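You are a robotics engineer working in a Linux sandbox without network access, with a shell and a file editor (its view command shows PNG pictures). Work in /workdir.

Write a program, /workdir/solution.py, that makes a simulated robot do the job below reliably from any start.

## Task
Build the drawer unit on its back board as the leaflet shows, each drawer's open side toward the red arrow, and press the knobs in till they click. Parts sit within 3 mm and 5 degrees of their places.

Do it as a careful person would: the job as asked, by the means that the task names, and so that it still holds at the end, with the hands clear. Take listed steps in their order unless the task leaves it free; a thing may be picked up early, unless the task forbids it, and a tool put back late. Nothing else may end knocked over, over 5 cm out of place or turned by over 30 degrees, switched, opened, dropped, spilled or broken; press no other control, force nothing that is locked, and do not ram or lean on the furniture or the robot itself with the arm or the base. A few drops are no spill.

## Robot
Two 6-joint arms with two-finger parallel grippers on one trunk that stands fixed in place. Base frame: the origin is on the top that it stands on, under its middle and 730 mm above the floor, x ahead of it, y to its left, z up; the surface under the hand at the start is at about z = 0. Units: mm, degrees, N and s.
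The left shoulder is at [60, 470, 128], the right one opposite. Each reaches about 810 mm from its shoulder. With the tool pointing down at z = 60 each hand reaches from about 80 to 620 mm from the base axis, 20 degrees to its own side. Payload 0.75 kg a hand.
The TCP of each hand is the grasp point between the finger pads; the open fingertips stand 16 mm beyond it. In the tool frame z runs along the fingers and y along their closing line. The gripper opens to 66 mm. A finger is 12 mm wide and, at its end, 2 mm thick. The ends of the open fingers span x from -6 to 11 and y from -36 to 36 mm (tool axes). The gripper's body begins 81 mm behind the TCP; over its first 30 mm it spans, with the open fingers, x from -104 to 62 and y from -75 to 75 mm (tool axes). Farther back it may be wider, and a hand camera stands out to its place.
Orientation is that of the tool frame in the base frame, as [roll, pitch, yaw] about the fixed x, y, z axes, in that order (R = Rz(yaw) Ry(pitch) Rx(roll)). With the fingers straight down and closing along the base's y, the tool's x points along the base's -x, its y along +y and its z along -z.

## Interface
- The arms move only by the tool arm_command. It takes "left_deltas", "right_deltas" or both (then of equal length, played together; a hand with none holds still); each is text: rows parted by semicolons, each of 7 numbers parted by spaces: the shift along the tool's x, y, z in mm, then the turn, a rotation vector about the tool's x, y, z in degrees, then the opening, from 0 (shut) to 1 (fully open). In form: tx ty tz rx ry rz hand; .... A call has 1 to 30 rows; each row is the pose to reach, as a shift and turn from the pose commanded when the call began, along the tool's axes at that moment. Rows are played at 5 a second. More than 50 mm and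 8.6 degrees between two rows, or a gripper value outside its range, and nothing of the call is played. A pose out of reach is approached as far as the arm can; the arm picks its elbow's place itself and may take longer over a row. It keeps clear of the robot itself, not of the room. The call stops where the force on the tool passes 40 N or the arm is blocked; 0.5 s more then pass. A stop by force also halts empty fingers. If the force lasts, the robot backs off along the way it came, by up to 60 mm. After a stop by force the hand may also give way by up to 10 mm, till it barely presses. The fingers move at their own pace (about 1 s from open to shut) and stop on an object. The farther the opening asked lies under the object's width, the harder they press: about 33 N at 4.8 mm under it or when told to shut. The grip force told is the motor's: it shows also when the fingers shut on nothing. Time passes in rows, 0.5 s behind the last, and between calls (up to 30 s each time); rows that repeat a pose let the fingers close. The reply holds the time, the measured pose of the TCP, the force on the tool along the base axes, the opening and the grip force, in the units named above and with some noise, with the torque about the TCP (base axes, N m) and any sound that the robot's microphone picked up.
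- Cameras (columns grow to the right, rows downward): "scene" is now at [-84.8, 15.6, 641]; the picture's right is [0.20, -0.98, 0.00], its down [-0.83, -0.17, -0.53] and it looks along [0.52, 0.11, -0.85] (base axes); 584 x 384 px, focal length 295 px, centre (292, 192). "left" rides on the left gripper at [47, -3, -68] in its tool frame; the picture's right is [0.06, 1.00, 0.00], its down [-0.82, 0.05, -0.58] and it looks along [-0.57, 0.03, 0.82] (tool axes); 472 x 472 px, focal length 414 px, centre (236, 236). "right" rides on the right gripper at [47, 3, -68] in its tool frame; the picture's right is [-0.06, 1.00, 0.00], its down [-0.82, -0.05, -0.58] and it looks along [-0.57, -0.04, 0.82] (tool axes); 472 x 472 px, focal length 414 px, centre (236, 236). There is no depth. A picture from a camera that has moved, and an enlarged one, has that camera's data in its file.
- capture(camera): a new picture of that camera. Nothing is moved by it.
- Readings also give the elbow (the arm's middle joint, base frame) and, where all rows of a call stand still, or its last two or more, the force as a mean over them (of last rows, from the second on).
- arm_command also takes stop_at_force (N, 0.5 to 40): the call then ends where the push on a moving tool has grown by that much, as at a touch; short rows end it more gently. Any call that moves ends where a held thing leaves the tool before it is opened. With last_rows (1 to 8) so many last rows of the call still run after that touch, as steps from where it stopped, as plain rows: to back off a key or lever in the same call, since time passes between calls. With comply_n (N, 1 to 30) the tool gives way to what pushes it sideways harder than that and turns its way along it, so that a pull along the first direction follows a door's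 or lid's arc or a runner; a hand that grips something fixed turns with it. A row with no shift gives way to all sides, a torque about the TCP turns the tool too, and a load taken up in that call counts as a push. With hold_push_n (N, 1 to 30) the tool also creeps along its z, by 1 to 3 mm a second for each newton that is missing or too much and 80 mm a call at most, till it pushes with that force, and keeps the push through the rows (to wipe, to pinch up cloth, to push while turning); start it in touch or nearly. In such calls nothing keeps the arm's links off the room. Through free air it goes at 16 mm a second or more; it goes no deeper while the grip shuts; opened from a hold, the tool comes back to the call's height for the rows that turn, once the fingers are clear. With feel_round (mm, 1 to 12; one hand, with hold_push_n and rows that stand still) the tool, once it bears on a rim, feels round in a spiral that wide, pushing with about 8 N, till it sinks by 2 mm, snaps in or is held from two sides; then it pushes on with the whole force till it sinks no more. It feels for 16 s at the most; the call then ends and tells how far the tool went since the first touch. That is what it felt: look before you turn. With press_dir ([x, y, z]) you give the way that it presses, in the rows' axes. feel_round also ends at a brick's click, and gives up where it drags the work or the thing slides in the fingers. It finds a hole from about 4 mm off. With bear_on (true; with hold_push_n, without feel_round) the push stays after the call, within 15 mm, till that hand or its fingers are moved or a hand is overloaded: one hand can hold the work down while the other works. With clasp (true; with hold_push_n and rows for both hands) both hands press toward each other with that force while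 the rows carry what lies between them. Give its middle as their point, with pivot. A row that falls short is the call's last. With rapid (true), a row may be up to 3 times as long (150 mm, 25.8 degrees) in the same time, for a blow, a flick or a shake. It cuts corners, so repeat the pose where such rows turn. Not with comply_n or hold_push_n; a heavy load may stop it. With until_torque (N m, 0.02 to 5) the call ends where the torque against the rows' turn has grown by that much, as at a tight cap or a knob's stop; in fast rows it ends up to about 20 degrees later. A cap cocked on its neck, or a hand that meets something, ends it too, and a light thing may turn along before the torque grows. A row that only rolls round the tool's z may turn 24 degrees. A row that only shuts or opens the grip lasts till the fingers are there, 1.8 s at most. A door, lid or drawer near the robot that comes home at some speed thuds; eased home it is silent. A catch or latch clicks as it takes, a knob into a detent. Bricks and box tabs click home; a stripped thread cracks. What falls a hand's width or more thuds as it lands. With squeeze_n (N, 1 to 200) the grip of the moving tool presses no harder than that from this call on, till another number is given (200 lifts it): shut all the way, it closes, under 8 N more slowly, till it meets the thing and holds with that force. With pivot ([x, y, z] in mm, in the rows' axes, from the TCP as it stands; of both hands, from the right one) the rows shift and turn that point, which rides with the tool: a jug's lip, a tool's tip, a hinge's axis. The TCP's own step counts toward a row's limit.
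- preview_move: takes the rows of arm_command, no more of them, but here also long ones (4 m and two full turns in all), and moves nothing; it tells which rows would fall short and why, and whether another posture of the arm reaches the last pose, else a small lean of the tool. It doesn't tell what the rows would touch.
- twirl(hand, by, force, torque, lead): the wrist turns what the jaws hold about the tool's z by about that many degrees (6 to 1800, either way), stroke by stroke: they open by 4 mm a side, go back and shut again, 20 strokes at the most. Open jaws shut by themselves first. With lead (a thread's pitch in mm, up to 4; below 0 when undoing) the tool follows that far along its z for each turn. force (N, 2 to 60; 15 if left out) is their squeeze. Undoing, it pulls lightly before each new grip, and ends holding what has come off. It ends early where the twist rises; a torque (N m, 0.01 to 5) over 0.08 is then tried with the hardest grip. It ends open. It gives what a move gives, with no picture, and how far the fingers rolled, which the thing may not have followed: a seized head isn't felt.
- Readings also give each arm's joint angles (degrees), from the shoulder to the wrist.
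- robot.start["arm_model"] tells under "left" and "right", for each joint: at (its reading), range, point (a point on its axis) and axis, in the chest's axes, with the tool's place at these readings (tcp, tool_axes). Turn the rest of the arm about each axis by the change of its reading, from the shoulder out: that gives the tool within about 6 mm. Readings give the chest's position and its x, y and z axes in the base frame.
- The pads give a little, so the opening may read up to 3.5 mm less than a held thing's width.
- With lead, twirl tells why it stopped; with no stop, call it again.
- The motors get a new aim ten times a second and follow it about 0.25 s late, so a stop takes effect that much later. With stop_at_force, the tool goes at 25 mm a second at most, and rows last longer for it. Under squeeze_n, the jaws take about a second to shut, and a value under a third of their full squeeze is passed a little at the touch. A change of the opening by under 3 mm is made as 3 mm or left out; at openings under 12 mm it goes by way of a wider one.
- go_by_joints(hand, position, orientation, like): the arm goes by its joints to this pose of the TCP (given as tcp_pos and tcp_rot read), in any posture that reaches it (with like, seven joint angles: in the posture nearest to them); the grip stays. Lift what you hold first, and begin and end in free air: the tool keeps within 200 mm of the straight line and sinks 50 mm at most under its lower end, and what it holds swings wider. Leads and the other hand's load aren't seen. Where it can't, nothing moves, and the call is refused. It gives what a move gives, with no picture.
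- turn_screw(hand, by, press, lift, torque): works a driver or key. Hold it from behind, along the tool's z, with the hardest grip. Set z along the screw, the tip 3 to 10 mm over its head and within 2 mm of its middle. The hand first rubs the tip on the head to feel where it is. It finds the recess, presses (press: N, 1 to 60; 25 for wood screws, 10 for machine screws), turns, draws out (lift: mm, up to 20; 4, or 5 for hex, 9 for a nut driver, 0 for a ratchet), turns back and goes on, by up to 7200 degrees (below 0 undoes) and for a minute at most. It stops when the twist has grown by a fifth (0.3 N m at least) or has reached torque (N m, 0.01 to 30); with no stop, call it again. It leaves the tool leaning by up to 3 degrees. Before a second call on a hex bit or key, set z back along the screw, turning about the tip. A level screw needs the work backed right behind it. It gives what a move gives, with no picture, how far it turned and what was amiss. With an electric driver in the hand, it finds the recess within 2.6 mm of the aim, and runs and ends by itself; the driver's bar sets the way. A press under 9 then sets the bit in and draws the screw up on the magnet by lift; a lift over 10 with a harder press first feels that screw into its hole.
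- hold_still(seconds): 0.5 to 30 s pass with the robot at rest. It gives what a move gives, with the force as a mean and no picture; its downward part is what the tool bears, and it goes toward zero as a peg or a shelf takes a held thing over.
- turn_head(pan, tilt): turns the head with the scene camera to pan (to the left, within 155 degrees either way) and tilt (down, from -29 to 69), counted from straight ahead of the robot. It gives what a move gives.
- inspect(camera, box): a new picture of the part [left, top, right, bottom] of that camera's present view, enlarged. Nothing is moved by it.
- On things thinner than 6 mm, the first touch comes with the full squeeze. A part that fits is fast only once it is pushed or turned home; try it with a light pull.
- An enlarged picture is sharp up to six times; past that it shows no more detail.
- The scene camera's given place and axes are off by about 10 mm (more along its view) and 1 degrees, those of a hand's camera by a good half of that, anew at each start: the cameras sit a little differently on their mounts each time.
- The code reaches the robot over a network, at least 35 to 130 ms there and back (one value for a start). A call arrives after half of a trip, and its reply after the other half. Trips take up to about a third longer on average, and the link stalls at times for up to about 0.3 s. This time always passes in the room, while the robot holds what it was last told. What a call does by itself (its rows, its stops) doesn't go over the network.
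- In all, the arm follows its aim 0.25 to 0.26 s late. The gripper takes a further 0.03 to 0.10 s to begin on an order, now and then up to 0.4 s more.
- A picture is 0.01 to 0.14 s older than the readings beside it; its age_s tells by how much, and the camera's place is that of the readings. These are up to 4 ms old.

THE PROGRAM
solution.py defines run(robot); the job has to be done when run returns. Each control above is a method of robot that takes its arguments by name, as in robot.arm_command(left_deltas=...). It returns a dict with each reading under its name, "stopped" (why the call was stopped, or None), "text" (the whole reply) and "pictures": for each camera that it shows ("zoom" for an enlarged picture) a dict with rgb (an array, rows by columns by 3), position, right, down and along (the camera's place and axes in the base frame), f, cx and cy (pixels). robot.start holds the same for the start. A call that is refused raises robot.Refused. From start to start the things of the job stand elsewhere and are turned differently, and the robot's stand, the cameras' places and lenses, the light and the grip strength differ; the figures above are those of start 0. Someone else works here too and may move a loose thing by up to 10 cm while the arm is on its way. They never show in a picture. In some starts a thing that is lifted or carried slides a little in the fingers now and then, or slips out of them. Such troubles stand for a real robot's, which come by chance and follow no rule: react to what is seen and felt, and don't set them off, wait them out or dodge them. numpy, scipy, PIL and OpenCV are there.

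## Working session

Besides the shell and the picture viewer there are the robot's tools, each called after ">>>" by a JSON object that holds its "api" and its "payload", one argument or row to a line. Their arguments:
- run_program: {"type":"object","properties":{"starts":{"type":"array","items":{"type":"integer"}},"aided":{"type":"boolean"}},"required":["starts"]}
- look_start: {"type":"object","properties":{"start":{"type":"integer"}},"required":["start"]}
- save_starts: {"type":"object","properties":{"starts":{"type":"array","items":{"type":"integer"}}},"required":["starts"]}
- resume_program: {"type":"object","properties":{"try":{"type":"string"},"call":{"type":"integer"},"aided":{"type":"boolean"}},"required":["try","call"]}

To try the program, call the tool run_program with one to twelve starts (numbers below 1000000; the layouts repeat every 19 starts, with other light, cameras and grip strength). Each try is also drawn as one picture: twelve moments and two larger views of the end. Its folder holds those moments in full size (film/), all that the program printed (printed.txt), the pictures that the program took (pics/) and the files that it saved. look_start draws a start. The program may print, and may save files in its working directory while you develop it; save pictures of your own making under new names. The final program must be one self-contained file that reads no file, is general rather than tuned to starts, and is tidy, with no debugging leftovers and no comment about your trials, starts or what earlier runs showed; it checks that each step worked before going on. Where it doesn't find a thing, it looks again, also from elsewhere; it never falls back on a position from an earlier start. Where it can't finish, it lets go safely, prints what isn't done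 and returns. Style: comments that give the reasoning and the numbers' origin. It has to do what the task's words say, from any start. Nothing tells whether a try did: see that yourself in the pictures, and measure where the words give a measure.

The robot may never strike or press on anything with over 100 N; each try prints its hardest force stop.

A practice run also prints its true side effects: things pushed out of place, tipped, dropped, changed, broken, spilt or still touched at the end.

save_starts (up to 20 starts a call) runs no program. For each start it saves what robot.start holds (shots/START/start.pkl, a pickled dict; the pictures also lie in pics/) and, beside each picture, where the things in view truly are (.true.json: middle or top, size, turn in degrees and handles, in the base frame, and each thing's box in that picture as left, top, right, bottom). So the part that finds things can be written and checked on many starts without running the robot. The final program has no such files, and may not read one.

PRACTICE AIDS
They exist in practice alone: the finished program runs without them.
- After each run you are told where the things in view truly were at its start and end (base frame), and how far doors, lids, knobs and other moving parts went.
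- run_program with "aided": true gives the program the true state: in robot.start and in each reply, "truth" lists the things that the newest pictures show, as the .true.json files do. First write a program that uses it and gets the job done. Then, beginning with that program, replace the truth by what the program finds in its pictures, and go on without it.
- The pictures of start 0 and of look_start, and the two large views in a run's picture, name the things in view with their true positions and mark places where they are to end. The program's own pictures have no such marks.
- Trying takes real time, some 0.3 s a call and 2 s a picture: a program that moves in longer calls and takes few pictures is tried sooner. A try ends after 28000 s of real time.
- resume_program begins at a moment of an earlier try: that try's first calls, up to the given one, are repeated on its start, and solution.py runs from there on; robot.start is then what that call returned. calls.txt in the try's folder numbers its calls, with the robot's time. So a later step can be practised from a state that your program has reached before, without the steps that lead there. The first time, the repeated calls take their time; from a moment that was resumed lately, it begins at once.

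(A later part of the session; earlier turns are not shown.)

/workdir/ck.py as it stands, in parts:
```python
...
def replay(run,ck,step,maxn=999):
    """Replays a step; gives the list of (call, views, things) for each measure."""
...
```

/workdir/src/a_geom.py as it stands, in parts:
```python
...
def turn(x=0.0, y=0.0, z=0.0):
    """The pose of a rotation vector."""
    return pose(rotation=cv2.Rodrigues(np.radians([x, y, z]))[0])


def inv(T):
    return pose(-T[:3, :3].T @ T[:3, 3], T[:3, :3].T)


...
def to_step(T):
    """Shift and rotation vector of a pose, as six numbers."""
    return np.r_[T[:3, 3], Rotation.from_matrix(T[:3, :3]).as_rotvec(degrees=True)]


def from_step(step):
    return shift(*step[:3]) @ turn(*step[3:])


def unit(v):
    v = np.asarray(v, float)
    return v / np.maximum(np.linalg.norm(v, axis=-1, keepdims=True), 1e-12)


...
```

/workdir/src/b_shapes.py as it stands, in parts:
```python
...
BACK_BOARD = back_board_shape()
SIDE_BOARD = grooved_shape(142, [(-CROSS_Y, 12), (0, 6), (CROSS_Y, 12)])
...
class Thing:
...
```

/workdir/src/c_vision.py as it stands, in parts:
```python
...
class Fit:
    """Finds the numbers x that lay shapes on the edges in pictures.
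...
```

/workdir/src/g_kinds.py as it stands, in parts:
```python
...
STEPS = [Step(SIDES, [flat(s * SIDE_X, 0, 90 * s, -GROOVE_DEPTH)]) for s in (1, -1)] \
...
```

View /workdir/tmp/a.png

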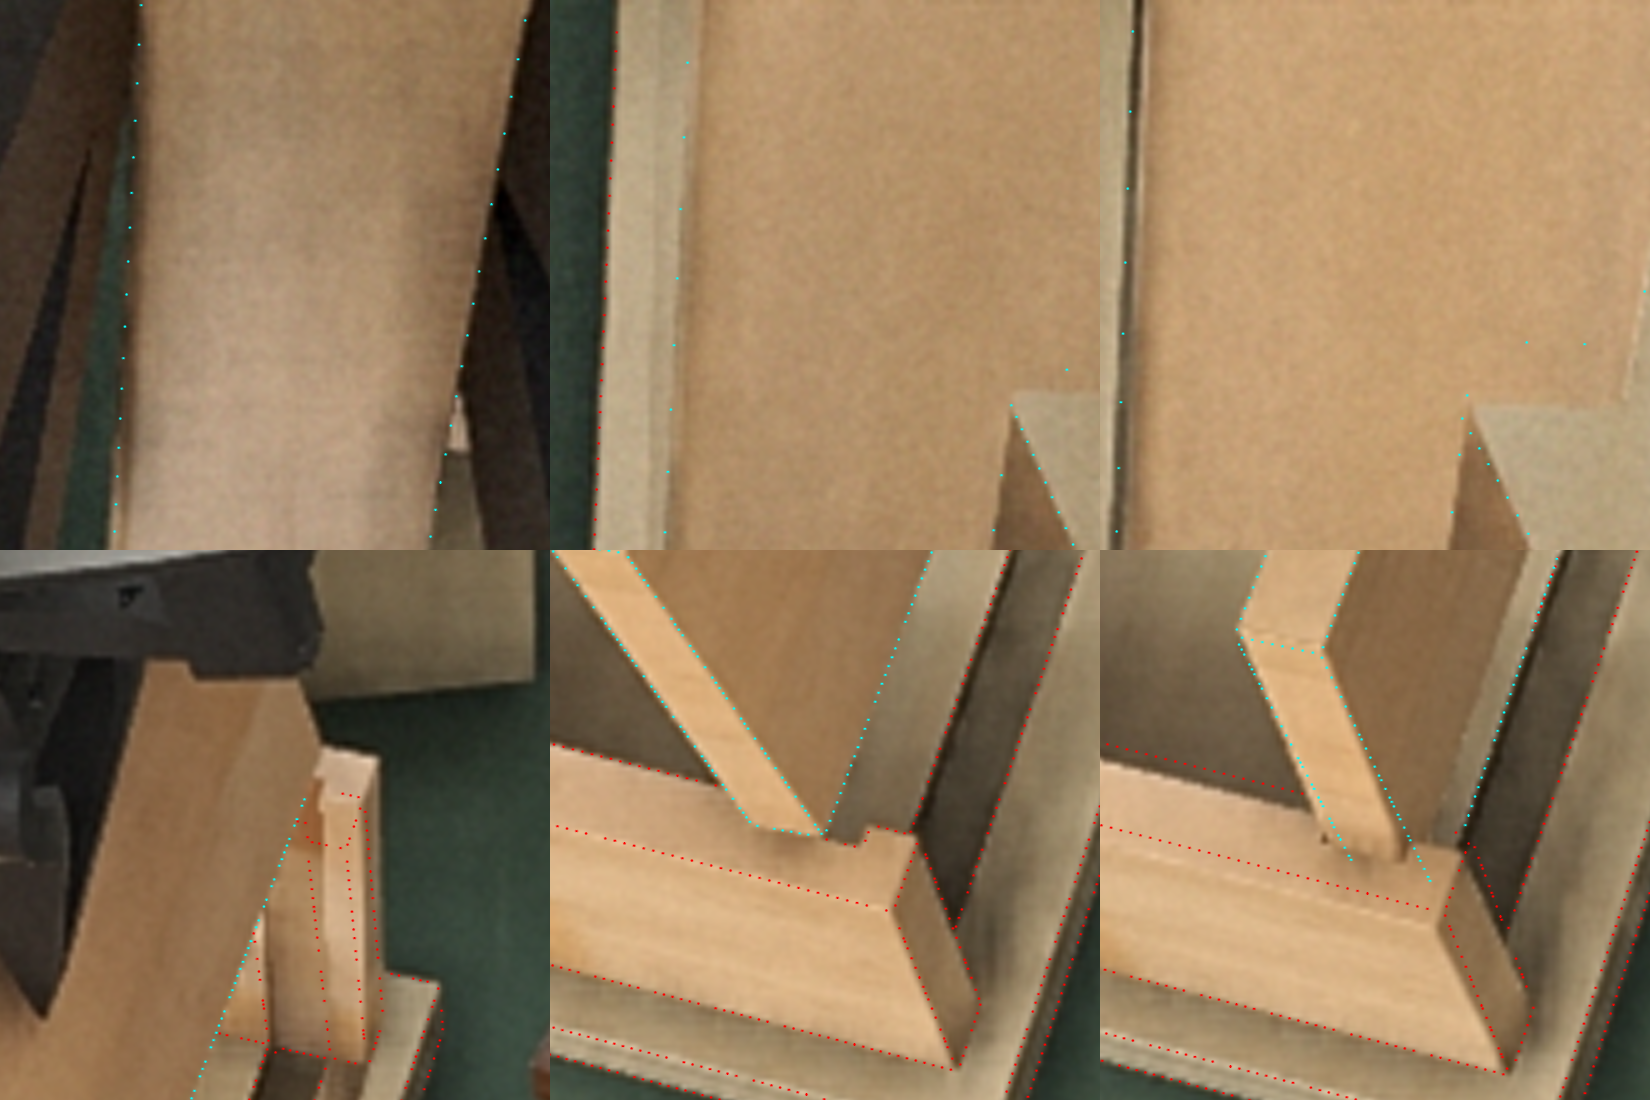

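```bash
cd /workdir && ls runs/016_start0 | head -30; cat > t.py <<'E'
from ck import *
import ck; ck.note=lambda *a:None
import sys
def leans(v,unit,others):
    out=[]
    for k in (0,1):
        place=STEPS[k].places[0]; best=None
        oth=[Thing('b',BACK_BOARD,unit.T)]+others+[Thing('o',STEPS[j].kind.shape,unit.T@STEPS[j].places[0]) for j in range(n) if j!=k]
        for a in (-3,0,3,6):
            T=unit.T@place@turn(x=a)
            f=Fit([(v,SIDE_BOARD,lambda x:(v.T,T@from_step(x)),oth)],[0.4,0.4,2,3,1.5,0.3],(4,2.5,1.5))
            if best is None or f.hits[0]>best[0]: best=(f.hits[0],f.expected[0],to_step(turn(x=a)@from_step(f.x)))
        out.append('%d/%d z%.1f lean %.1f pitch %.1f'%(best[0],best[1],*best[2][2:5]))
    return out
for s in (0,2,12,15):
  for ck_,st in (('s1',2),('s2',3),('s3',4)):
    try: job,o=replay('runs/016_start%d'%s,ck_,st,9)
    except IndexError: continue
    n=st
    for call,views,things,blinds in o:
        if things and things[0].name=='unit' and len(views)>1:
            print(s,st,call,leans(views[1],things[0],things[1:]+blinds), to_step(inv(things[0].T@STEPS[st].places[0])@things[1].T))
E
python3 t.py | grep -v Keyb
```

```text
calls.pkl
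calls.txt
ck_034_ready.pkl
ck_057_s0.pkl
ck_102_s1.pkl
ck_131_s2.pkl
film
film.png
notes.txt
pics
printed.txt
solution.py
start.pkl
plan cross board None 4.18 ('left', array([319.82, 369.72,   8.  ]), 0, 12, False) t 0 call 0
  measure ['cross board'] [204] [204] [ 0.01  0.01  0.68 -0.03 -0.13 -0.   -0.    0.01  0.42 -0.  ]
  at grip [-0.49  1.39  2.78 -0.61 -0.16 -0.17]
  width 11.40
  measure ['cross board'] [ 95 357] [179 381] [-0.51 -0.57  0.71  0.46  0.13  0.01  2.09 -0.35 -1.02  0.76 -0.21 -0.04]
insert cross board [0, 0] t 0
  measure ['unit', 'cross board'] [240 951 137 209] [ 257 1056  182  222] [ 0.28 -0.27 -0.4   0.01 -0.06 -0.01 -0.17  0.03  0.01 -0.09  0.05  4.97 -0.16 -0.23 -0.02]
  played [ -2.01   2.37  84.15 -11.97   3.02   0.43] [-3.6 11.4 -3.9]
  measure ['unit', 'cross board'] [184 894 149 202] [189 987 185 209] [-0.1   0.13  0.08  0.02  0.03  0.    0.02 -0.03  0.05  0.19 -0.08 -0.77 -0.68  0.11  0.31]
  off [ -1.65   0.71  85.46 -12.6    2.91   0.12]
  played [ 1.04 -0.36 72.   -0.33 -0.51 -0.03] [-0.2 -1.4  4.7]
  measure ['unit', 'cross board'] [241 773 166 247] [ 260 1067  188  257] [-0.19  0.07  0.38  0.02 -0.08  0.15 -0.04  0.02 -0.03  0.03  0.1   0.35 -0.14  0.81 -0.22]
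  off [ 1.84 -1.68 71.31 -0.45 -1.2   0.12]
  played [ 1.22 -0.17 37.11 -0.09 -0.16  0.4 ] [ 0.4 -0.4  3.2]
  measure ['unit', 'cross board'] [179 761 159 212] [ 187 1076  183  232] [ 0.36 -0.12 -0.12  0.02  0.01 -0.1  -0.15  0.   -0.02  0.02 -0.23 -0.71  0.26 -0.17 -0.04]
  off [ 1.31 -0.71 37.8   0.16  0.07  0.53]
  played [ 0.9   0.84  1.42  0.1  -0.08 -0.17] [ 1.9 -4.4 19.3]
  measure ['unit', 'cross board'] [ 97 829 172 119] [ 107 1085  188  147] [-0.23  0.29  0.4   0.    0.13 -0.12 -0.08  0.23  0.02 -0.07  0.25  0.5  -0.04 -0.17 -0.28]
  off [ 0.65 -0.37  0.62  0.07  0.03  0.21]
  measure ['unit', 'cross board'] [239 874 206 157] [ 303 1118  209  184] [-0.03 -0.31 -0.84 -0.01  0.06 -0.03  0.01  0.03 -0.01  0.51 -0.3   0.4  -0.    0.05  0.19]
  seat True [ 0.54 -0.27  0.4  -0.    0.05  0.2 ] False
0 2 114 ['173/178 z0.5 lean 0.0 pitch -0.1', '152/170 z0.4 lean 0.2 pitch -0.1'] [ -2.41  -7.85 110.71 -12.4    3.34   0.14]
0 2 118 ['141/144 z-0.0 lean 0.3 pitch -0.1', '162/179 z-0.2 lean 0.1 pitch 0.1'] [ -1.65   0.71  85.46 -12.6    2.91   0.12]
0 2 121 ['192/198 z0.4 lean 1.4 pitch -0.1', '167/180 z1.1 lean 0.9 pitch -0.7'] [ 1.84 -1.68 71.31 -0.45 -1.2   0.12]
0 2 124 ['201/205 z0.3 lean 4.1 pitch -0.0', '180/193 z0.7 lean 0.7 pitch -0.1'] [ 1.31 -0.71 37.8   0.16  0.07  0.53]
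0 2 127 ['239/242 z0.6 lean 6.6 pitch 0.0', '195/208 z0.4 lean 0.1 pitch -0.1'] [ 0.65 -0.37  0.62  0.07  0.03  0.21]
0 2 131 ['211/217 z0.4 lean 6.8 pitch 0.1', '205/210 z0.5 lean 0.2 pitch -0.1'] [ 0.54 -0.27  0.4  -0.    0.05  0.2 ]
plan cross board None 0.00 ('left', array([360.79, 369.49,   8.  ]), 0, 12, False) t 0 call 0
  measure ['cross board'] [162] [199] [-0.06  0.01  2.14  0.01 -0.05  0.02 -0.38  0.01  0.08  0.14]
  at grip [ 0.18  1.    1.27  0.28  0.   -0.05]
  width 11.20
  measure ['cross board'] [124 363] [161 381] [-0.18  0.26 -0.56 -0.01  0.    0.06  0.15 -0.4   0.58 -0.06  0.11 -0.02]
insert cross board [0, 0] t 0
  measure ['unit', 'cross board'] [ 18 951 115 210] [  34 1080  163  220] [-0.57 -0.01 -0.14  0.03 -0.    0.05  0.01  0.09  0.03 -0.41  0.16  0.8  -0.05 -0.13 -0.02]
  played [ -1.81   3.43  80.51 -11.18   3.61   0.49] [  6.7 -12.1  -0.1]
  measure ['unit', 'cross board'] [ 77 953 149 217] [  88 1108  162  226] [-0.01  0.09 -0.33  0.01 -0.09  0.08  0.02 -0.02  0.   -0.06  0.05  0.09 -0.07 -0.13 -0.03]
  off [ -1.91   4.49  80.32 -11.11   3.33   0.47]
  played [-1.7   0.66 73.27  0.25  0.36  0.07] [ 5.  -9.1  1.9]
  measure ['unit', 'cross board'] [188 819 116 164] [ 194 1021  159  206] [ 0.47 -0.47  0.59 -0.   -0.11  0.02  0.03  0.03 -0.01  1.53 -1.46 -1.42  3.56  1.34 -0.73]
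  off [-5.28 -4.05 74.27 -3.26  1.51  0.78]
insert cross board [0, 0] t 0
  measure ['unit', 'cross board'] [ 40 946 106 213] [  51 1079  164  222] [-0.71  0.8   0.38  0.01  0.05 -0.04  0.1   0.02  0.03 -1.3   1.39  1.01 -3.15 -0.51  0.22]
  played [ -1.02   3.96  78.95 -11.18   3.74   0.64] [  6.8 -12.8   0.4]
  measure ['unit', 'cross board'] [ 74 961 147 215] [  85 1107  166  221] [ 0.27 -0.63 -0.9   0.04 -0.03  0.05  0.08 -0.02 -0.01 -0.4   0.23  0.66 -0.22 -0.17  0.08]
  off [ -1.36   4.94  79.   -10.97   3.51   0.55]
  played [-2.05  0.72 74.52  0.26  0.35 -0.02] [ 3.8 -5.9  2.1]
  measure ['unit', 'cross board'] [207 812 122 112] [ 214 1022  169  219] [ 0.48 -0.15  0.38 -0.02  0.03  0.03 -0.12 -0.01 -0.01  2.26 -1.46 -2.41  2.2   6.21 -0.13]
  measure ['unit', 'cross board'] [197 812 157 193] [ 204 1020  173  208] [-0.12  0.02  0.13  0.04  0.19 -0.   -0.09 -0.    0.   -0.11 -0.    0.09 -0.33 -1.09  0.44]
  measure ['unit', 'cross board'] [191 812 128 200] [ 200 1020  171  220] [-0.22  0.01  0.16  0.04  0.17 -0.03 -0.08 -0.    0.    1.06 -0.37 -1.36 -0.35  2.91  0.09]
  measure ['unit', 'cross board'] [197 805 152 193] [ 206 1013  172  210] [-0.12  0.01  0.13  0.04  0.18 -0.01 -0.09 -0.   -0.    0.08 -0.02 -2.42 -0.33 -3.95  0.43]
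  measure ['unit', 'cross board'] [198 810 129 193] [ 209 1015  172  216] [-0.08 -0.04  0.24  0.02  0.12 -0.05 -0.08 -0.    0.01 -1.05 -0.35 -4.03 -0.38 -5.43  0.03]
  off [-7.4   2.32 74.5   0.61  5.39 -0.43]
insert cross board [0, 0] t 0
  measure ['unit', 'cross board'] [ 28 945 159 216] [  53 1064  183  223] [ 0.05  0.4   0.04 -0.08  0.14 -0.07  0.07 -0.01  0.01  0.04  0.02  3.94  0.13 -0.04 -0.07]
0 3 142 ['62/71 z0.1 lean 7.0 pitch 0.0', '179/184 z0.5 lean 0.2 pitch -0.1'] [ -0.9   -4.97 113.01 -11.84   3.03   0.41]
0 3 146 ['69/73 z-0.1 lean 6.9 pitch 0.1', '163/187 z0.4 lean 0.1 pitch -0.2'] [ -1.91   4.49  80.32 -11.11   3.33   0.47]
0 3 149 ['0/0 z0.0 lean -3.0 pitch 0.0', '167/185 z0.5 lean 1.9 pitch -0.2'] [-5.28 -4.05 74.27 -3.26  1.51  0.78]
0 3 153 ['52/56 z-0.0 lean 6.2 pitch -0.2', '175/186 z0.5 lean 0.0 pitch -0.2'] [ 0.25  2.4  96.49 -8.27  2.93 -0.03]
0 3 157 ['60/67 z-0.2 lean 7.0 pitch 0.1', '173/185 z0.5 lean -0.0 pitch -0.2'] [ -1.36   4.94  79.   -10.97   3.51   0.55]
0 3 160 ['0/0 z0.0 lean -3.0 pitch 0.0', '163/176 z0.4 lean 2.0 pitch -0.1'] [-7.4   2.32 74.5   0.61  5.39 -0.43]
0 3 164 ['57/59 z-0.4 lean 6.9 pitch 0.1', '170/182 z0.4 lean 0.0 pitch -0.1'] [ -3.39  -3.96  94.03 -11.51   3.51   0.36]
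plan cross board None 4.08 ('left', array([320.62, 333.63,   8.  ]), 0, 12, False) t 0 call 0
  measure ['cross board'] [183] [211] [-0.32 -0.54  0.81  0.02 -0.01 -0.02  1.98 -0.37  0.37 -0.08]
  at grip [-0.15  0.76  1.63 -0.19 -0.03 -0.18]
  width 11.50
  measure ['cross board'] [154 373] [212 376] [-1.84 -0.27 -0.05 -0.04  0.05 -0.07 -1.18 -0.29 -0.98  1.08  0.01  0.16]
insert cross board [0, 0] t 0
  measure ['unit', 'cross board'] [ 279 1106  174  224] [ 306 1249  199  239] [ 0.24 -1.85 -0.06  0.05 -0.24  0.06  0.05 -0.07  0.01 -0.13  0.14  0.75 -0.02  0.06 -0.25]
  played [ -1.98   1.23  83.35 -11.62   2.82   0.51] [  8.  -13.    3.6]
  measure ['unit', 'cross board'] [ 168 1075  179  211] [ 169 1241  214  228] [-0.01  0.15 -0.29 -0.03  0.06 -0.04 -0.11 -0.   -0.02 -0.04 -0.01  0.06 -0.44 -0.14  0.29]
  off [ -2.7    0.15  84.04 -12.14   2.87   0.31]
  played [-0.27 -0.17 73.17  0.23 -0.04  0.09] [ 0.4 -0.3  3.5]
  measure ['unit', 'cross board'] [ 193 1031  170  334] [ 210 1235  208  348] [ 0.05  0.02  0.1  -0.13 -0.05  0.07  0.35  0.06 -0.    0.1  -0.03 -0.11 -0.14  0.08  0.02]
  off [-0.36 -0.51 73.38 -0.1  -0.07  0.07]
  played [-0.61  0.45 39.61  0.22  0.05  0.07] [ 1.9 -2.6  4.4]
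  measure ['unit', 'cross board'] [ 144 1042  175  315] [ 151 1277  208  329] [-0.   -0.39  0.39  0.08 -0.06 -0.   -0.15 -0.04  0.02  0.11  0.   -0.12 -0.1   0.12 -0.04]
  off [-1.19  0.36 39.33  0.21  0.    0.11]
  played [ 0.18  0.17  0.36  0.08 -0.08 -0.13] [-1.3  1.2 10.4]
  measure ['unit', 'cross board'] [ 128 1120  183  191] [ 142 1291  209  196] [ 0.37 -0.33 -0.79 -0.08  0.12  0.04 -0.02  0.06 -0.05 -0.51  0.05  0.47  0.23 -0.37  0.05]
  off [-0.73  0.38  0.85  0.19  0.22 -0.13]
  measure ['unit', 'cross board'] [ 348 1157  188  234] [ 388 1310  227  237] [-0.49  0.28  0.64 -0.01  0.09 -0.01 -0.01  0.03  0.   -0.7   0.65  0.51  0.34  0.2  -0.16]
  seat True [-0.71  0.68  0.51  0.34  0.2  -0.16] False
2 2 106 ['172/187 z0.1 lean 0.0 pitch 0.1', '304/314 z0.1 lean 0.0 pitch 0.0'] [ -2.75  -3.46 113.9  -11.75   3.32   0.46]
2 2 110 ['174/199 z0.1 lean 0.1 pitch 0.1', '311/320 z0.1 lean 0.0 pitch 0.1'] [ -2.7    0.15  84.04 -12.14   2.87   0.31]
2 2 113 ['167/198 z0.5 lean 0.2 pitch 0.5', '306/314 z0.5 lean -0.0 pitch -0.0'] [-0.36 -0.51 73.38 -0.1  -0.07  0.07]
2 2 116 ['187/208 z0.0 lean 0.9 pitch 0.2', '305/311 z0.5 lean -0.1 pitch 0.2'] [-1.19  0.36 39.33  0.21  0.    0.11]
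2 2 119 ['191/217 z0.4 lean 0.1 pitch 0.2', '332/348 z0.3 lean 0.1 pitch -0.1'] [-0.73  0.38  0.85  0.19  0.22 -0.13]
2 2 123 ['192/221 z0.3 lean 0.1 pitch 0.2', '323/335 z0.3 lean 0.0 pitch -0.0'] [-0.71  0.68  0.51  0.34  0.2  -0.16]
plan cross board None 0.00 ('left', array([361.62, 333.36,   8.  ]), 0, 12, False) t 0 call 0
  measure ['cross board'] [61] [202] [-0.23  0.07  2.27  0.02  0.09  0.11 -1.41 -0.04  0.38  0.63]
  measure ['cross board'] [65] [203] [-0.52  0.01  3.33  0.04  0.09  0.11 -3.22  0.01  0.61  0.62]
  measure ['cross board'] [55] [195] [-0.04  0.01  2.71  0.03  0.08  0.11 -0.22  0.01  0.46  0.62]
  measure ['cross board'] [56] [213] [-0.09  0.12  1.91  0.01  0.09  0.11 -0.58 -0.07  0.34  0.67]
  measure ['cross board'] [46] [184] [ 0.32  0.15  2.42  0.02  0.12  0.11  1.98 -0.1   0.41  0.66]
TROUBLE a cross board isn't where it was t 0 call 0
again unit 0.90 [ 0.04  0.05  0.    0.    0.   -0.03]
again short divider 0.70 [-0.03 -0.16  0.    0.    0.   -0.03]
again short divider 0.80 [ 0.01 -0.18  0.    0.    0.   -0.02]
again long divider 0.93 [-0.04 -0.08  0.    0.    0.   -0.01]
again cross board 0.92 [ 0.11 -0.16  0.    0.    0.    0.  ]
  front 0.81 [ 199.45 -161.31]
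  front 0.76 [108.79 -75.8 ]
  front 0.86 [ 321.5  -204.45]
  front 0.76 [ 305.22 -111.04]
  front 0.74 [408.13   3.66]
  front 0.42 [453.41  81.63]
  shade 0.45
  shade 1.02
  shade 1.10
  shade 0.41
  shade 0.88
drawers [(array([ 199., -161.]), -77, 'dark'), (array([109., -76.]), 32, 'pale'), (array([ 322., -205.]), -84, 'pale'), (array([ 305., -111.]), -90, 'dark'), (array([408.,   3.]), -89, 'pale')]
plan cross board None 0.00 ('left', array([361.46, 333.25,   8.  ]), 0, 12, False) t 0 call 0
  measure ['cross board'] [189] [201] [ 0.03 -0.44  0.86  0.06  0.08  0.    0.18  0.31  0.29  0.01]
  at grip [ 0.21  0.59  0.98  0.08  0.11 -0.13]
  width 11.20
  measure ['cross board'] [148 385] [161 404] [ 0.6   0.02 -0.15  0.02 -0.09  0.02  0.58 -0.11 -0.34  0.09  0.1   0.06]
insert cross board [0, 0] t 0
  measure ['unit', 'cross board'] [  7 896 106 380] [  16 1039  159  385] [ 0.4  -1.55 -0.48  0.09  0.01  0.   -0.12 -0.03  0.05 -0.32  0.19  0.63 -0.01 -0.06  0.03]
  played [ -1.19   0.89  84.02 -11.9    3.18  -0.13] [-9.  13.7 -5.4]
  measure ['unit', 'cross board'] [ 57 854 110 361] [ 70 965 158 364] [-0.48  0.04  0.01 -0.06  0.14  0.04  0.12 -0.02 -0.02 -0.09 -0.02  0.13  0.23 -0.7   0.24]
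  off [  0.03   0.71  84.   -12.07   2.58  -0.27]
  played [-0.09  0.16 71.06 -0.07  0.58  0.07] [  7.  -16.3   1.2]
  measure ['unit', 'cross board'] [157 789 116 236] [172 881 159 243] [ 0.4  -0.1   0.15  0.12 -0.15 -0.04 -0.25  0.    0.07 -0.01  0.05 -0.05  0.42  0.49  0.05]
  off [-0.39 -0.16 71.05 -0.59  0.94  0.03]
  played [ 0.4   0.19 39.04 -0.01  0.06  0.16] [ 0.7 -2.6  4.6]
  measure ['unit', 'cross board'] [123 650 139 206] [126 755 158 216] [-0.42 -0.39  0.53 -0.06 -0.    0.04  0.11 -0.02 -0.02 -0.06 -0.73 -0.88  1.21  0.27 -0.14]
  off [ 0.73 -1.69 39.63 -1.13  0.35  0.35]
  played [-0.21 -1.41  0.25 -0.12  0.02  0.04] [-1.1 -0.2 12.2]
  measure ['unit', 'cross board'] [ 38 409 128  72] [ 38 463 158  73] [-0.25  0.1   0.49 -0.02 -0.02 -0.08  0.1   0.11  0.01  0.15  0.15 -0.11  0.26  0.19 -0.1 ]
  off [ 0.14 -1.17 -0.01 -0.31  0.17  0.21]
  measure ['unit', 'cross board'] [263 651 201 146] [311 739 213 150] [ 0.86  0.34 -0.89  0.18  0.1   0.21 -0.08 -0.01  0.    0.67 -0.92 -1.13 -1.11 -0.63 -0.17]
2 3 151 ['138/149 z0.5 lean 0.1 pitch 0.1', '169/182 z0.1 lean 0.0 pitch -0.1'] [ -1.13  -7.2  115.87 -12.29   2.98   0.36]
2 3 155 ['110/130 z0.1 lean 0.2 pitch 0.3', '194/210 z0.1 lean 0.1 pitch -0.1'] [  0.03   0.71  84.   -12.07   2.58  -0.27]
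2 3 158 ['75/88 z0.1 lean 0.3 pitch 0.3', '189/227 z0.1 lean 0.1 pitch 0.0'] [-0.39 -0.16 71.05 -0.59  0.94  0.03]
2 3 161 ['54/66 z0.1 lean 0.5 pitch 0.3', '185/203 z0.4 lean -0.1 pitch 0.2'] [ 0.73 -1.69 39.63 -1.13  0.35  0.35]
2 3 164 ['42/47 z0.0 lean 0.1 pitch -0.0', '147/154 z0.1 lean -0.4 pitch 0.2'] [ 0.14 -1.17 -0.01 -0.31  0.17  0.21]
2 3 168 ['66/77 z-0.1 lean 0.2 pitch 0.0', '222/248 z0.2 lean -0.1 pitch 0.3'] [ 0.75 -0.91 -1.13 -1.11 -0.63 -0.17]
plan long divider None 0.00 ('left', array([279.54, 333.95,   8.  ]), 0, 6, False) t 0 call 0
  measure ['long divider'] [213] [242] [ 0.09 -0.57  0.45  0.05 -0.04  0.    0.56  0.4   0.12  0.03]
  at grip [ 0.84 -0.95  1.19  0.21  0.12 -0.06]
  width 4.80
  measure ['long divider'] [154 373] [222 400] [ 0.65 -0.53 -0.44 -0.05  0.06  0.03  0.55 -0.05 -0.12 -0.29 -0.11 -0.02]
insert long divider [0, 0, 0, 0, 0, 0] t 0
  measure ['unit', 'long divider'] [ 427 1055  123  424] [ 475 1176  165  429] [ 0.22 -1.44  0.57  0.01  0.06 -0.07  0.13 -0.05  0.    0.16 -0.1  -0.35  0.01  0.11 -0.07]
  played [ -1.11   0.81  76.27 -14.96   3.21   0.49] [-11.1  14.3  -3.7]
  measure ['unit', 'long divider'] [391 951 179 405] [ 467 1153  242  424] [ 0.09 -0.1   0.24 -0.06  0.06  0.03 -0.11  0.06  0.02 -0.18  0.04  0.11  0.47 -0.04  0.48]
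  off [ -0.55   0.35  75.95 -15.37   3.16   0.03]
  played [-1.12 -1.02 62.87 -0.29  0.7  -0.02] [  8.1 -15.9   2.2]
  measure ['unit', 'long divider'] [ 467 1080  183  297] [ 486 1201  242  306] [ 0.02  0.   -0.17  0.11 -0.17  0.11 -0.12  0.03  0.01 -0.12  0.06  0.16 -0.06 -0.57 -0.28]
  off [ 0.31 -0.56 62.81 -0.31 -0.06  0.21]
  played [-0.45 -0.21 39.5  -0.03  0.36 -0.2 ] [ 1.1 -1.2  5. ]
  measure ['unit', 'long divider'] [ 330 1057  189  237] [ 404 1175  238  278] [-0.04 -0.12 -0.17  0.01 -0.11  0.1   0.08  0.   -0.01 -0.05 -0.    0.17 -0.04 -0.09 -0.09]
  off [ 0.1   0.11 39.25  0.01  0.14 -0.15]
  played [-0.47 -0.64  0.11 -0.04 -0.09  0.38] [ 1.1 -1.9 14.9]
  measure ['unit', 'long divider'] [ 117 1002  200  214] [ 183 1107  233  228] [-0.19 -0.3   0.27 -0.08 -0.01  0.06 -0.07 -0.    0.06  0.15 -0.01 -0.11 -0.06 -0.18  0.1 ]
  off [ 0.35 -0.11  0.25  0.12 -0.33  0.21]
  measure ['unit', 'long divider'] [ 348 1143  196  236] [ 458 1272  219  243] [ 0.1   0.67 -0.18  0.08 -0.03 -0.14  0.02 -0.   -0.03 -0.02  0.16  0.    0.15 -0.22  0.27]
  seat True [-0.04  0.17  0.    0.15 -0.22  0.3 ] False
2 4 179 ['141/155 z-0.1 lean 0.2 pitch 0.0', '207/218 z0.1 lean -0.1 pitch 0.2'] [ -1.58  -4.93 106.54 -15.06   3.18   0.84]
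< truncated lines 174-188 >
...5 -12.28   1.59  -0.17]
  played [-1.67  0.44 74.74  0.03  0.4   0.05] [ 6.7 -6.5  1.6]
  measure ['unit', 'cross board'] [248 731 127 236] [317 964 162 244] [ 0.25 -0.02  0.32 -0.08  0.09 -0.05  0.57  0.06  0.04 -0.06  0.01  0.02  0.42  0.54 -0.07]
  off [-1.42  0.1  74.26 -0.33  0.94  0.11]
  played [-0.46 -0.38 37.53  0.06  0.14  0.03] [ 1.  -2.   4.5]
  measure ['unit', 'cross board'] [191 892 118 188] [218 980 166 216] [-0.12  0.44  0.31 -0.02 -0.17 -0.11 -0.56 -0.01 -0.03  0.07 -1.17  0.14  2.89  0.25  0.05]
  off [-0.41 -4.22 37.1  -2.83  0.15  0.19]
  played [-0.56 -2.86 -0.37 -0.26 -0.17 -0.1 ] [ 0.3 -2.9 16.1]
  measure ['unit', 'cross board'] [157 731 117  96] [178 806 165 101] [-0.21  0.21  0.26  0.02  0.05 -0.12 -0.18  0.12  0.    0.23  0.84 -0.46 -0.98  0.25 -0.12]
  off [-0.62 -0.78  0.09  0.69  0.08  0.15]
  measure ['unit', 'cross board'] [300 850 199  91] [347 929 202  98] [-0.02 -0.27 -0.4   0.05  0.16  0.02  0.05 -0.09  0.   -0.46  0.27 -0.03  0.02  0.11  0.24]
  seat True [-0.41  0.19 -0.03  0.02  0.11  0.24] False
12 2 91 ['180/189 z0.6 lean 0.1 pitch 0.1', '88/92 z0.0 lean 0.2 pitch -0.0'] [ -2.02  -5.02 114.32 -11.75   3.85   0.61]
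12 2 95 ['182/196 z0.7 lean 0.1 pitch 0.1', '81/88 z0.7 lean 0.2 pitch -0.0'] [  0.37   0.83  82.65 -12.28   1.59  -0.17]
12 2 98 ['169/186 z0.5 lean 0.8 pitch 0.1', '85/89 z0.3 lean -0.5 pitch 0.0'] [-1.42  0.1  74.26 -0.33  0.94  0.11]
12 2 101 ['183/193 z0.1 lean 0.1 pitch 0.2', '54/61 z-0.2 lean 0.1 pitch 0.2'] [-0.41 -4.22 37.1  -2.83  0.15  0.19]
12 2 104 ['207/213 z0.9 lean -0.0 pitch 0.9', '51/51 z0.2 lean 0.2 pitch -0.6'] [-0.62 -0.78  0.09  0.69  0.08  0.15]
12 2 108 ['197/201 z-0.2 lean 0.0 pitch 0.1', '66/67 z0.3 lean 0.1 pitch -0.3'] [-0.41  0.19 -0.03  0.02  0.11  0.24]
plan cross board None 0.00 ('left', array([389.25, 474.36,   8.  ]), 0, 12, False) t 0 call 0
  measure ['cross board'] [191] [195] [ 0.09  0.05  0.45  0.    0.09 -0.04 -0.57  0.04 -0.1  -0.24]
  at grip [-0.48  0.3   1.43 -0.16 -0.17 -0.04]
  width 11.50
  measure ['cross board'] [135 375] [171 395] [-0.24  0.2  -0.7   0.03  0.11 -0.09  2.25  0.06  0.95  0.61  0.01  0.05]
insert cross board [0, 0] t 0
  measure ['unit', 'cross board'] [  45 1031  142  239] [  52 1144  173  255] [ 0.66  0.41 -0.25 -0.03  0.07 -0.04 -0.06 -0.08 -0.01 -0.31  0.01  0.34 -0.08 -0.36 -0.06]
  played [ -1.9    1.49  82.06 -11.88   2.6    0.3 ] [-2.   4.1  1.2]
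  measure ['unit', 'cross board'] [  12 1025  142  236] [  15 1158  171  248] [-0.24  0.15  0.89 -0.2  -0.02 -0.26  0.12 -0.06  0.   -0.07 -0.15  0.19 -0.05 -0.18  0.41]
  off [ -3.16   1.28  81.17 -12.03   2.92   0.16]
  played [ 1.21  0.26 72.11 -0.06 -0.46 -0.22] [ 0.8 -2.8  4.2]
  measure ['unit', 'cross board'] [  83 1071  137  308] [  90 1190  170  321] [-0.31 -0.1  -1.39  0.25  0.21  0.13 -0.03  0.08  0.03  0.22  0.1  -0.14 -0.57 -0.23 -0.56]
  off [ 0.92  0.1  73.29 -0.36 -0.42  0.16]
  played [ 1.05  0.29 37.89  0.14 -0.13  0.21] [ 1.6 -2.   4.5]
  measure ['unit', 'cross board'] [  72 1060  129  278] [  74 1186  169  291] [-0.16  0.55 -0.03 -0.04  0.05  0.01 -0.03 -0.1   0.02  0.12  0.14  0.11 -0.36 -0.09  0.  ]
  off [ 0.49 -0.53 37.45 -0.26 -0.06  0.13]
  played [ 0.39  0.1   0.25  0.12 -0.07  0.09] [ 1.7 -0.7 21.8]
  measure ['unit', 'cross board'] [  51 1091  133  167] [  55 1167  166  173] [-0.5   0.21  0.25 -0.01 -0.03 -0.06 -0.    0.18 -0.02 -0.05 -0.05 -0.3   0.12  0.04  0.  ]
  off [-0.59  0.2   0.01  0.27 -0.03  0.17]
  measure ['unit', 'cross board'] [ 150 1114  186  231] [ 183 1191  193  234] [-0.22 -0.56  0.24 -0.02  0.01  0.09 -0.06 -0.04 -0.01 -0.76 -0.03  0.31 -0.29  0.08  0.09]
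  seat True [-0.69  0.02  0.31 -0.29  0.08  0.1 ] False
12 3 121 ['160/175 z0.1 lean -0.0 pitch 0.2', '211/237 z-0.1 lean 0.0 pitch -0.1'] [ -0.4   -5.57 111.76 -12.09   2.59   0.22]
12 3 125 ['163/176 z0.1 lean 0.6 pitch 0.2', '190/219 z-0.1 lean 0.1 pitch -0.1'] [ -3.16   1.28  81.17 -12.03   2.92   0.16]
12 3 128 ['157/171 z0.4 lean 0.3 pitch 0.2', '203/237 z0.0 lean 0.2 pitch 0.0'] [ 0.92  0.1  73.29 -0.36 -0.42  0.16]
12 3 131 ['164/182 z0.3 lean 0.0 pitch 0.1', '199/225 z0.6 lean -0.2 pitch -0.1'] [ 0.49 -0.53 37.45 -0.26 -0.06  0.13]
12 3 134 ['190/200 z0.1 lean -0.0 pitch 0.1', '202/238 z0.2 lean -0.1 pitch -0.0'] [-0.59  0.2   0.01  0.27 -0.03  0.17]
12 3 138 ['194/202 z0.1 lean -0.0 pitch 0.1', '206/240 z0.3 lean -0.1 pitch -0.1'] [-0.69  0.02  0.31 -0.29  0.08  0.1 ]
plan long divider None 0.00 ('left', array([307.25, 474.72,   8.  ]), 0, 6, False) t 0 call 0
  measure ['long divider'] [136] [212] [-0.08  0.44 -0.57 -0.01 -0.08  0.01 -0.51 -0.31  0.33  0.03]
  measure ['long divider'] [134] [212] [-0.09  0.42 -0.36 -0.01 -0.06  0.   -0.54 -0.29  0.34  0.02]
  measure ['long divider'] [134] [189] [-0.02  0.4   2.46 -0.04  0.11 -0.05 -0.22 -0.27 -0.15 -0.3 ]
  measure ['long divider'] [130] [223] [-0.02  0.38  1.32 -0.03  0.02 -0.04 -0.17 -0.26  0.02 -0.24]
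  measure ['long divider'] [134] [221] [-0.84 -0.66  1.12  0.04  0.01 -0.04 -5.3   0.46 -0.14 -0.27]
  at grip [ 0.57 -1.46  1.59  0.45  0.05  0.17]
  width 5.10
  measure ['long divider'] [124 288] [200 407] [-1.36 -0.43  1.61 -0.09  0.05  0.14  2.17  0.98 -1.66 -0.74 -0.04 -0.34]
  measure ['long divider'] [118 372] [201 412] [-0.76 -0.36  1.1  -0.07  0.02  0.14  2.15  0.9  -1.18 -0.75 -0.01 -0.32]
  measure ['long divider'] [115 362] [199 411] [-1.7  -0.25  1.43 -0.09  0.21  0.16  3.1   0.88 -4.21 -0.73  2.72 -0.33]
  measure ['long divider'] [121 378] [201 419] [ 0.04 -0.42  0.64 -0.06 -0.14  0.06  1.34  0.9  -0.43 -0.76 -2.73 -0.3 ]
  measure ['long divider'] [124 242] [198 402] [ 0.08 -0.74  0.19 -0.07  0.04 -0.05 -0.14  0.9  -0.8  -0.76  0.34 -0.41]
insert long divider [0, 0, 0, 0] t 0
  measure ['unit', 'long divider'] [433 906 134 367] [ 486 1000  194  379] [-0.2   0.98 -0.73  0.3  -0.2  -0.01 -0.03 -0.02 -0.02  0.3  -0.69  4.34  0.18  0.36  0.23]
  played [ -1.27   1.59  74.76 -14.81   3.16   0.12] [ 0.8 -3.1  6.9]
  measure ['unit', 'long divider'] [465 945 114 350] [ 542 1028  201  366] [ 0.01  0.4  -0.07  0.04 -0.11 -0.08  0.04 -0.    0.02  0.18 -0.01  0.03  0.69 -1.21  0.59]
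  off [  0.24   1.1   74.97 -15.54   1.77  -0.2 ]
  played [-1.11 -0.   67.07 -0.04  0.28  0.1 ] [ 8.7 -8.3  2.6]
  measure ['unit', 'long divider'] [344 929 115 243] [ 536 1015  206  265] [ 0.49 -0.44  0.01 -0.22  0.36 -0.13  0.14 -0.09 -0.02 -0.08  0.05 -0.08 -0.21 -0.24 -0.29]
  off [-1.24  0.11 66.73  0.39  0.39  0.59]
  played [-0.46 -0.27 38.52 -0.08  0.23  0.14] [ 1.9 -0.6  6.1]
  measure ['unit', 'long divider'] [ 322 1055  111  213] [ 468 1123  205  239] [ 0.23  0.34  0.23 -0.08 -0.02 -0.09 -0.12  0.1   0.01  0.03  0.04 -0.28 -0.05  0.05 -0.25]
  measure ['unit', 'long divider'] [ 311 1055  112  212] [ 464 1123  206  238] [ 0.21  0.34  0.22 -0.07 -0.01 -0.11 -0.13  0.1   0.01  0.04  0.04 -0.27 -0.05  0.07 -0.25]
  measure ['unit', 'long divider'] [ 311 1051  118  213] [ 460 1122  200  243] [ 0.12  0.42  0.21 -0.    0.   -0.19 -0.12  0.09  0.01  0.26  0.04 -2.5  -0.18 -2.64 -0.27]
  measure ['unit', 'long divider'] [ 312 1054  108  212] [ 464 1123  204  236] [ 0.22  0.35  0.22 -0.07 -0.01 -0.09 -0.13  0.1   0.01  0.02  0.04 -0.29 -0.03  2.97 -0.25]
  measure ['unit', 'long divider'] [ 318 1043  116  210] [ 459 1122  199  244] [ 0.07  0.46  0.21  0.03  0.01 -0.26 -0.12  0.09  0.02 -2.02  0.05 -2.63 -0.23 -5.45 -0.29]
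  off [-1.07  0.37 37.89  0.09  0.59  0.61]
  played [ 0.09 -0.02 -0.23  0.09 -0.22 -0.31] [ 1.9 -2.6 16. ]
  measure ['unit', 'long divider'] [ 198 1031  129  148] [ 241 1110  202  169] [-0.14  0.33 -0.12 -0.05  0.03 -0.15 -0.06  0.05 -0.02 -0.11 -0.37 -0.29  0.93  0.49 -0.13]
  measure ['unit', 'long divider'] [ 199 1030  130  143] [ 242 1110  205  155] [-0.14  0.33 -0.11 -0.05  0.04 -0.15 -0.06  0.04 -0.02 -0.09 -0.38 -0.24  0.95  0.56 -0.12]
  measure ['unit', 'long divider'] [ 205 1030  130  127] [ 244 1111  204  137] [-0.12  0.42 -0.14  0.03 -0.02 -0.13 -0.06  0.04 -0.01 -0.04 -0.37 -2.36  0.99 -2.29 -0.14]
  measure ['unit', 'long divider'] [ 211 1029  132  137] [ 251 1114  208  145] [-0.1   0.44 -0.28  0.03 -0.07 -0.13 -0.05  0.04 -0.   -2.56 -0.4   0.17  0.87 -4.99 -0.17]
  measure ['unit', 'long divider'] [ 197 1032  129  152] [ 242 1107  206  163] [-0.13  0.23 -0.04 -0.1   0.02 -0.19 -0.06  0.05 -0.02 -2.56 -0.39  1.98  0.94 -2.29 -0.14]
  off [-0.33 -0.85 -0.59 -0.81  0.68 -0.04]
  measure ['unit', 'long divider'] [ 399 1115  136  178] [ 493 1166  192  186] [-0.4  -0.78  0.3  -0.04  0.19  0.02 -0.04 -0.01 -0.02  0.1  -1.12 -0.09 -0.97  0.45  0.07]
  seat True [ 0.06 -1.13 -0.09 -0.97  0.45  0.09] False
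12 4 149 ['178/182 z0.1 lean -0.0 pitch 0.1', '132/154 z0.7 lean -0.2 pitch -0.1'] [   0.96    4.21  102.64    5.11   24.41 -178.18]
12 4 153 ['183/191 z0.1 lean -0.0 pitch 0.1', '130/146 z1.2 lean -0.4 pitch -0.1'] [ -0.24  -1.1   74.97  -2.77 -24.3  178.13]
12 4 156 ['176/182 z-0.4 lean 0.4 pitch 0.1', '130/157 z0.6 lean -0.2 pitch -0.1'] [   1.24   -0.11   66.73    0.61   -0.61 -179.41]
12 4 159 ['168/185 z-0.4 lean -0.0 pitch 0.0', '132/154 z1.2 lean -0.4 pitch -0.3'] [   1.07   -0.37   37.89    0.93   -0.14 -179.39]
12 4 162 ['192/197 z0.3 lean -0.0 pitch -0.1', '150/154 z0.0 lean 0.1 pitch -0.2'] [  0.33   0.85  -0.59  -1.07  -1.27 179.96]
12 4 166 ['192/196 z0.2 lean -0.0 pitch -0.1', '166/170 z0.2 lean 0.1 pitch -0.3'] [  -0.06    1.13   -0.09    0.7     1.53 -179.91]
plan cross board None 10.24 ('left', array([349.18, 270.68,   8.  ]), 10, 12, False) t 0 call 0
  measure ['cross board'] [169] [175] [-0.15 -0.24  0.76  0.01 -0.04  0.01 -0.08  0.17 -0.09  0.06]
  at grip [ 1.3  -0.8   1.65  0.3   0.22 -0.14]
  width 11.20
  measure ['cross board'] [140 362] [159 421] [ 0.35 -0.28 -0.32 -0.15  0.1  -0.18  0.26  0.05  0.31 -0.89  0.12 -0.02]
insert cross board [0, 0] t 0
  measure ['unit', 'cross board'] [ 155 1127  137  243] [ 174 1304  160  248] [-1.75  0.   -1.04  0.17 -0.01  0.05  0.29 -0.05 -0.05 -0.3   0.03  0.07 -0.05 -0.47 -0.13]
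  played [ -1.83   3.27  80.   -11.24   2.63   1.03] [ 10.3 -15.3   2.1]
  measure ['unit', 'cross board'] [ 112 1139  119  241] [ 129 1282  152  250] [ 0.13  0.13  0.26 -0.03  0.02  0.01 -0.09  0.07 -0.01  0.11 -0.08  0.06  0.18  0.24  0.07]
  off [ -4.21   3.79  79.9  -11.5    2.95   1.  ]
  played [ 1.37 -0.61 71.42  0.09 -0.4  -0.36] [-0.5 -0.1  2.6]
  measure ['unit', 'cross board'] [ 191 1033  109  328] [ 226 1249  126  331] [-0.5  -0.07  0.7  -0.08  0.   -0.    0.35 -0.02 -0.    0.17 -0.02 -0.06  1.06  1.03 -0.32]
  off [-1.11 -0.72 71.05 -0.87  0.75  0.11]
  played [ 1.04 -0.16 38.26  0.06 -0.13 -0.  ] [ 2.6 -2.2  4.4]
  measure ['unit', 'cross board'] [ 153 1030  113  318] [ 172 1261  126  323] [ 0.15  0.01 -0.1  -0.09 -0.02  0.11 -0.1  -0.06  0.01 -0.12 -0.03  0.07  0.04  0.11  0.02]
  off [-1.13  0.49 38.25 -0.01  0.03 -0.1 ]
  played [ 1.74 -0.84 -0.1   0.24 -0.1  -0.08] [-1.8  3.6 10.1]
  measure ['unit', 'cross board'] [ 124 1148  105  189] [ 125 1266  127  196] [ 0.11  0.14  0.44  0.03 -0.   -0.05 -0.    0.04 -0.01  0.09  0.06  0.05 -0.12 -0.04  0.02]
  off [-0.56  0.19 -0.03  0.25 -0.04 -0.01]
  measure ['unit', 'cross board'] [ 274 1161  166  234] [ 295 1285  176  236] [-0.12 -0.26 -0.23  0.02 -0.02 -0.    0.01  0.01  0.01 -0.56  0.05  0.09 -0.18 -0.   -0.07]
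  seat True [-0.56  0.06  0.09 -0.18 -0.   -0.08] False
15 2 89 ['173/256 z0.4 lean 0.1 pitch -0.0', '292/306 z0.0 lean 0.0 pitch 0.1'] [ -0.38  -2.61 113.14 -11.87   2.58   0.59]
15 2 93 ['199/267 z0.6 lean 0.0 pitch -0.1', '285/297 z0.3 lean -0.0 pitch 0.2'] [ -4.21   3.79  79.9  -11.5    2.95   1.  ]
15 2 96 ['235/255 z0.6 lean 0.7 pitch 0.1', '276/294 z0.5 lean -0.1 pitch 0.0'] [-1.11 -0.72 71.05 -0.87  0.75  0.11]
15 2 99 ['238/251 z-0.3 lean 1.1 pitch -0.0', '285/301 z-0.0 lean 0.1 pitch 0.1'] [-1.13  0.49 38.25 -0.01  0.03 -0.1 ]
15 2 102 ['272/286 z-0.3 lean 0.2 pitch -0.0', '293/313 z0.1 lean 0.0 pitch 0.1'] [-0.56  0.19 -0.03  0.25 -0.04 -0.01]
15 2 106 ['269/285 z-0.2 lean 0.2 pitch -0.1', '305/323 z-0.0 lean 0.1 pitch 0.1'] [-0.56  0.06  0.09 -0.18 -0.   -0.08]
plan cross board None 4.00 ('left', array([390.18, 270.06,   8.  ]), 10, 12, False) t 0 call 0
  measure ['cross board'] [172] [177] [ 0.15 -0.13  0.43  0.01  0.06  0.02  0.48  0.09 -0.03  0.14]
  at grip [-0.18 -0.2   1.63  0.3  -0.07 -0.07]
  width 11.20
  measure ['cross board'] [154 388] [175 397] [ 0.52 -0.75 -0.62 -0.09  0.28  0.04  0.26  0.08  0.15 -0.57 -0.12  0.07]
insert cross board [0, 0] t 0
  measure ['unit', 'cross board'] [203 858 171 373] [220 971 180 386] [ 0.38 -1.13 -0.66  0.02 -0.15  0.07 -0.02 -0.01 -0.   -0.01 -0.04  0.07  0.06 -0.05  0.03]
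  played [ -3.91   2.42  81.99 -12.12   3.73   0.7 ] [-9.5 17.1 -6.1]
  measure ['unit', 'cross board'] [106 927 159 357] [ 120 1020  179  373] [ 0.09  0.23  0.12  0.03  0.16 -0.04  0.03  0.01 -0.   -0.08  0.02  0.06 -0.   -0.08 -0.05]
  off [ -3.53   2.88  81.75 -12.1    3.77   0.78]
  played [-0.84  0.17 68.95 -0.35  0.71  0.19] [  7.3 -17.5   2.9]
  measure ['unit', 'cross board'] [ 99 695 141 272] [130 902 171 295] [ 0.27 -0.24 -0.48  0.09 -0.14  0.   -0.3   0.    0.03 -0.84 -0.    0.16  0.31  7.33 -0.13]
  off [-7.27 -0.2  69.87 -0.75  7.89  0.18]
insert cross board [0, 0] t 0
  measure ['unit', 'cross board'] [222 860 156 344] [253 966 169 360] [-0.54 -0.04  0.21 -0.12  0.    0.08  0.1  -0.02 -0.04  0.62  0.   -0.31  0.01  0.04  0.02]
  played [ -4.11   2.36  81.88 -12.11   3.57   0.47] [-7.5 12.6 -4.4]
  measure ['unit', 'cross board'] [164 879 149 338] [ 166 1023  171  352] [ 0.23  0.36  0.05  0.04  0.01  0.04  0.02  0.   -0.    0.05  0.02 -0.05 -0.01  0.02 -0.01]
  off [ -4.02   2.49  81.69 -12.1    3.55   0.47]
  played [-0.41 -0.1  69.13 -0.29  0.66 -0.31] [  7.2 -15.7   2.9]
  measure ['unit', 'cross board'] [132 721 141 268] [179 883 154 285] [ 0.09 -0.32 -0.39 -0.04 -0.07  0.12 -0.11  0.01  0.03 -0.46 -0.08  0.13  0.12  7.7  -0.09]
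  off [-7.89 -0.62 69.5  -0.3   8.33 -0.4 ]
insert cross board [0, 0] t 0
  measure ['unit', 'cross board'] [266 849 147 333] [312 943 157 346] [-0.04  0.16  0.31 -0.   -0.03 -0.08  0.16 -0.01 -0.04  0.15  0.07 -0.19 -0.11  0.18  0.16]
15 3 118 ['154/172 z-0.3 lean 0.1 pitch -0.0', '146/167 z-0.1 lean 0.1 pitch 0.0'] [ -2.77  -6.42 114.48 -12.2    3.11   0.37]
15 3 122 ['180/193 z-0.3 lean 0.4 pitch 0.1', '169/183 z-0.1 lean 0.1 pitch 0.1'] [ -3.53   2.88  81.75 -12.1    3.77   0.78]
15 3 125 ['116/149 z0.4 lean 0.2 pitch -0.1', '167/223 z0.5 lean 3.7 pitch -0.0'] [-7.27 -0.2  69.87 -0.75  7.89  0.18]
15 3 129 ['148/179 z-0.0 lean 0.2 pitch 0.0', '121/151 z-0.1 lean 0.0 pitch 0.1'] [ -2.41  -4.47 101.89 -11.95   3.25   0.32]
15 3 133 ['157/197 z-0.1 lean 0.2 pitch 0.2', '138/175 z-0.3 lean 0.1 pitch 0.1'] [ -4.02   2.49  81.69 -12.1    3.55   0.47]
15 3 136 ['165/197 z-0.0 lean 0.2 pitch 0.1', '106/157 z0.2 lean 3.3 pitch -0.2'] [-7.89 -0.62 69.5  -0.3   8.33 -0.4 ]
15 3 140 ['148/184 z-0.0 lean 0.2 pitch 0.0', '92/116 z0.1 lean -0.0 pitch 0.0'] [ -2.94  -4.82  99.91 -12.2    3.7    0.16]
```

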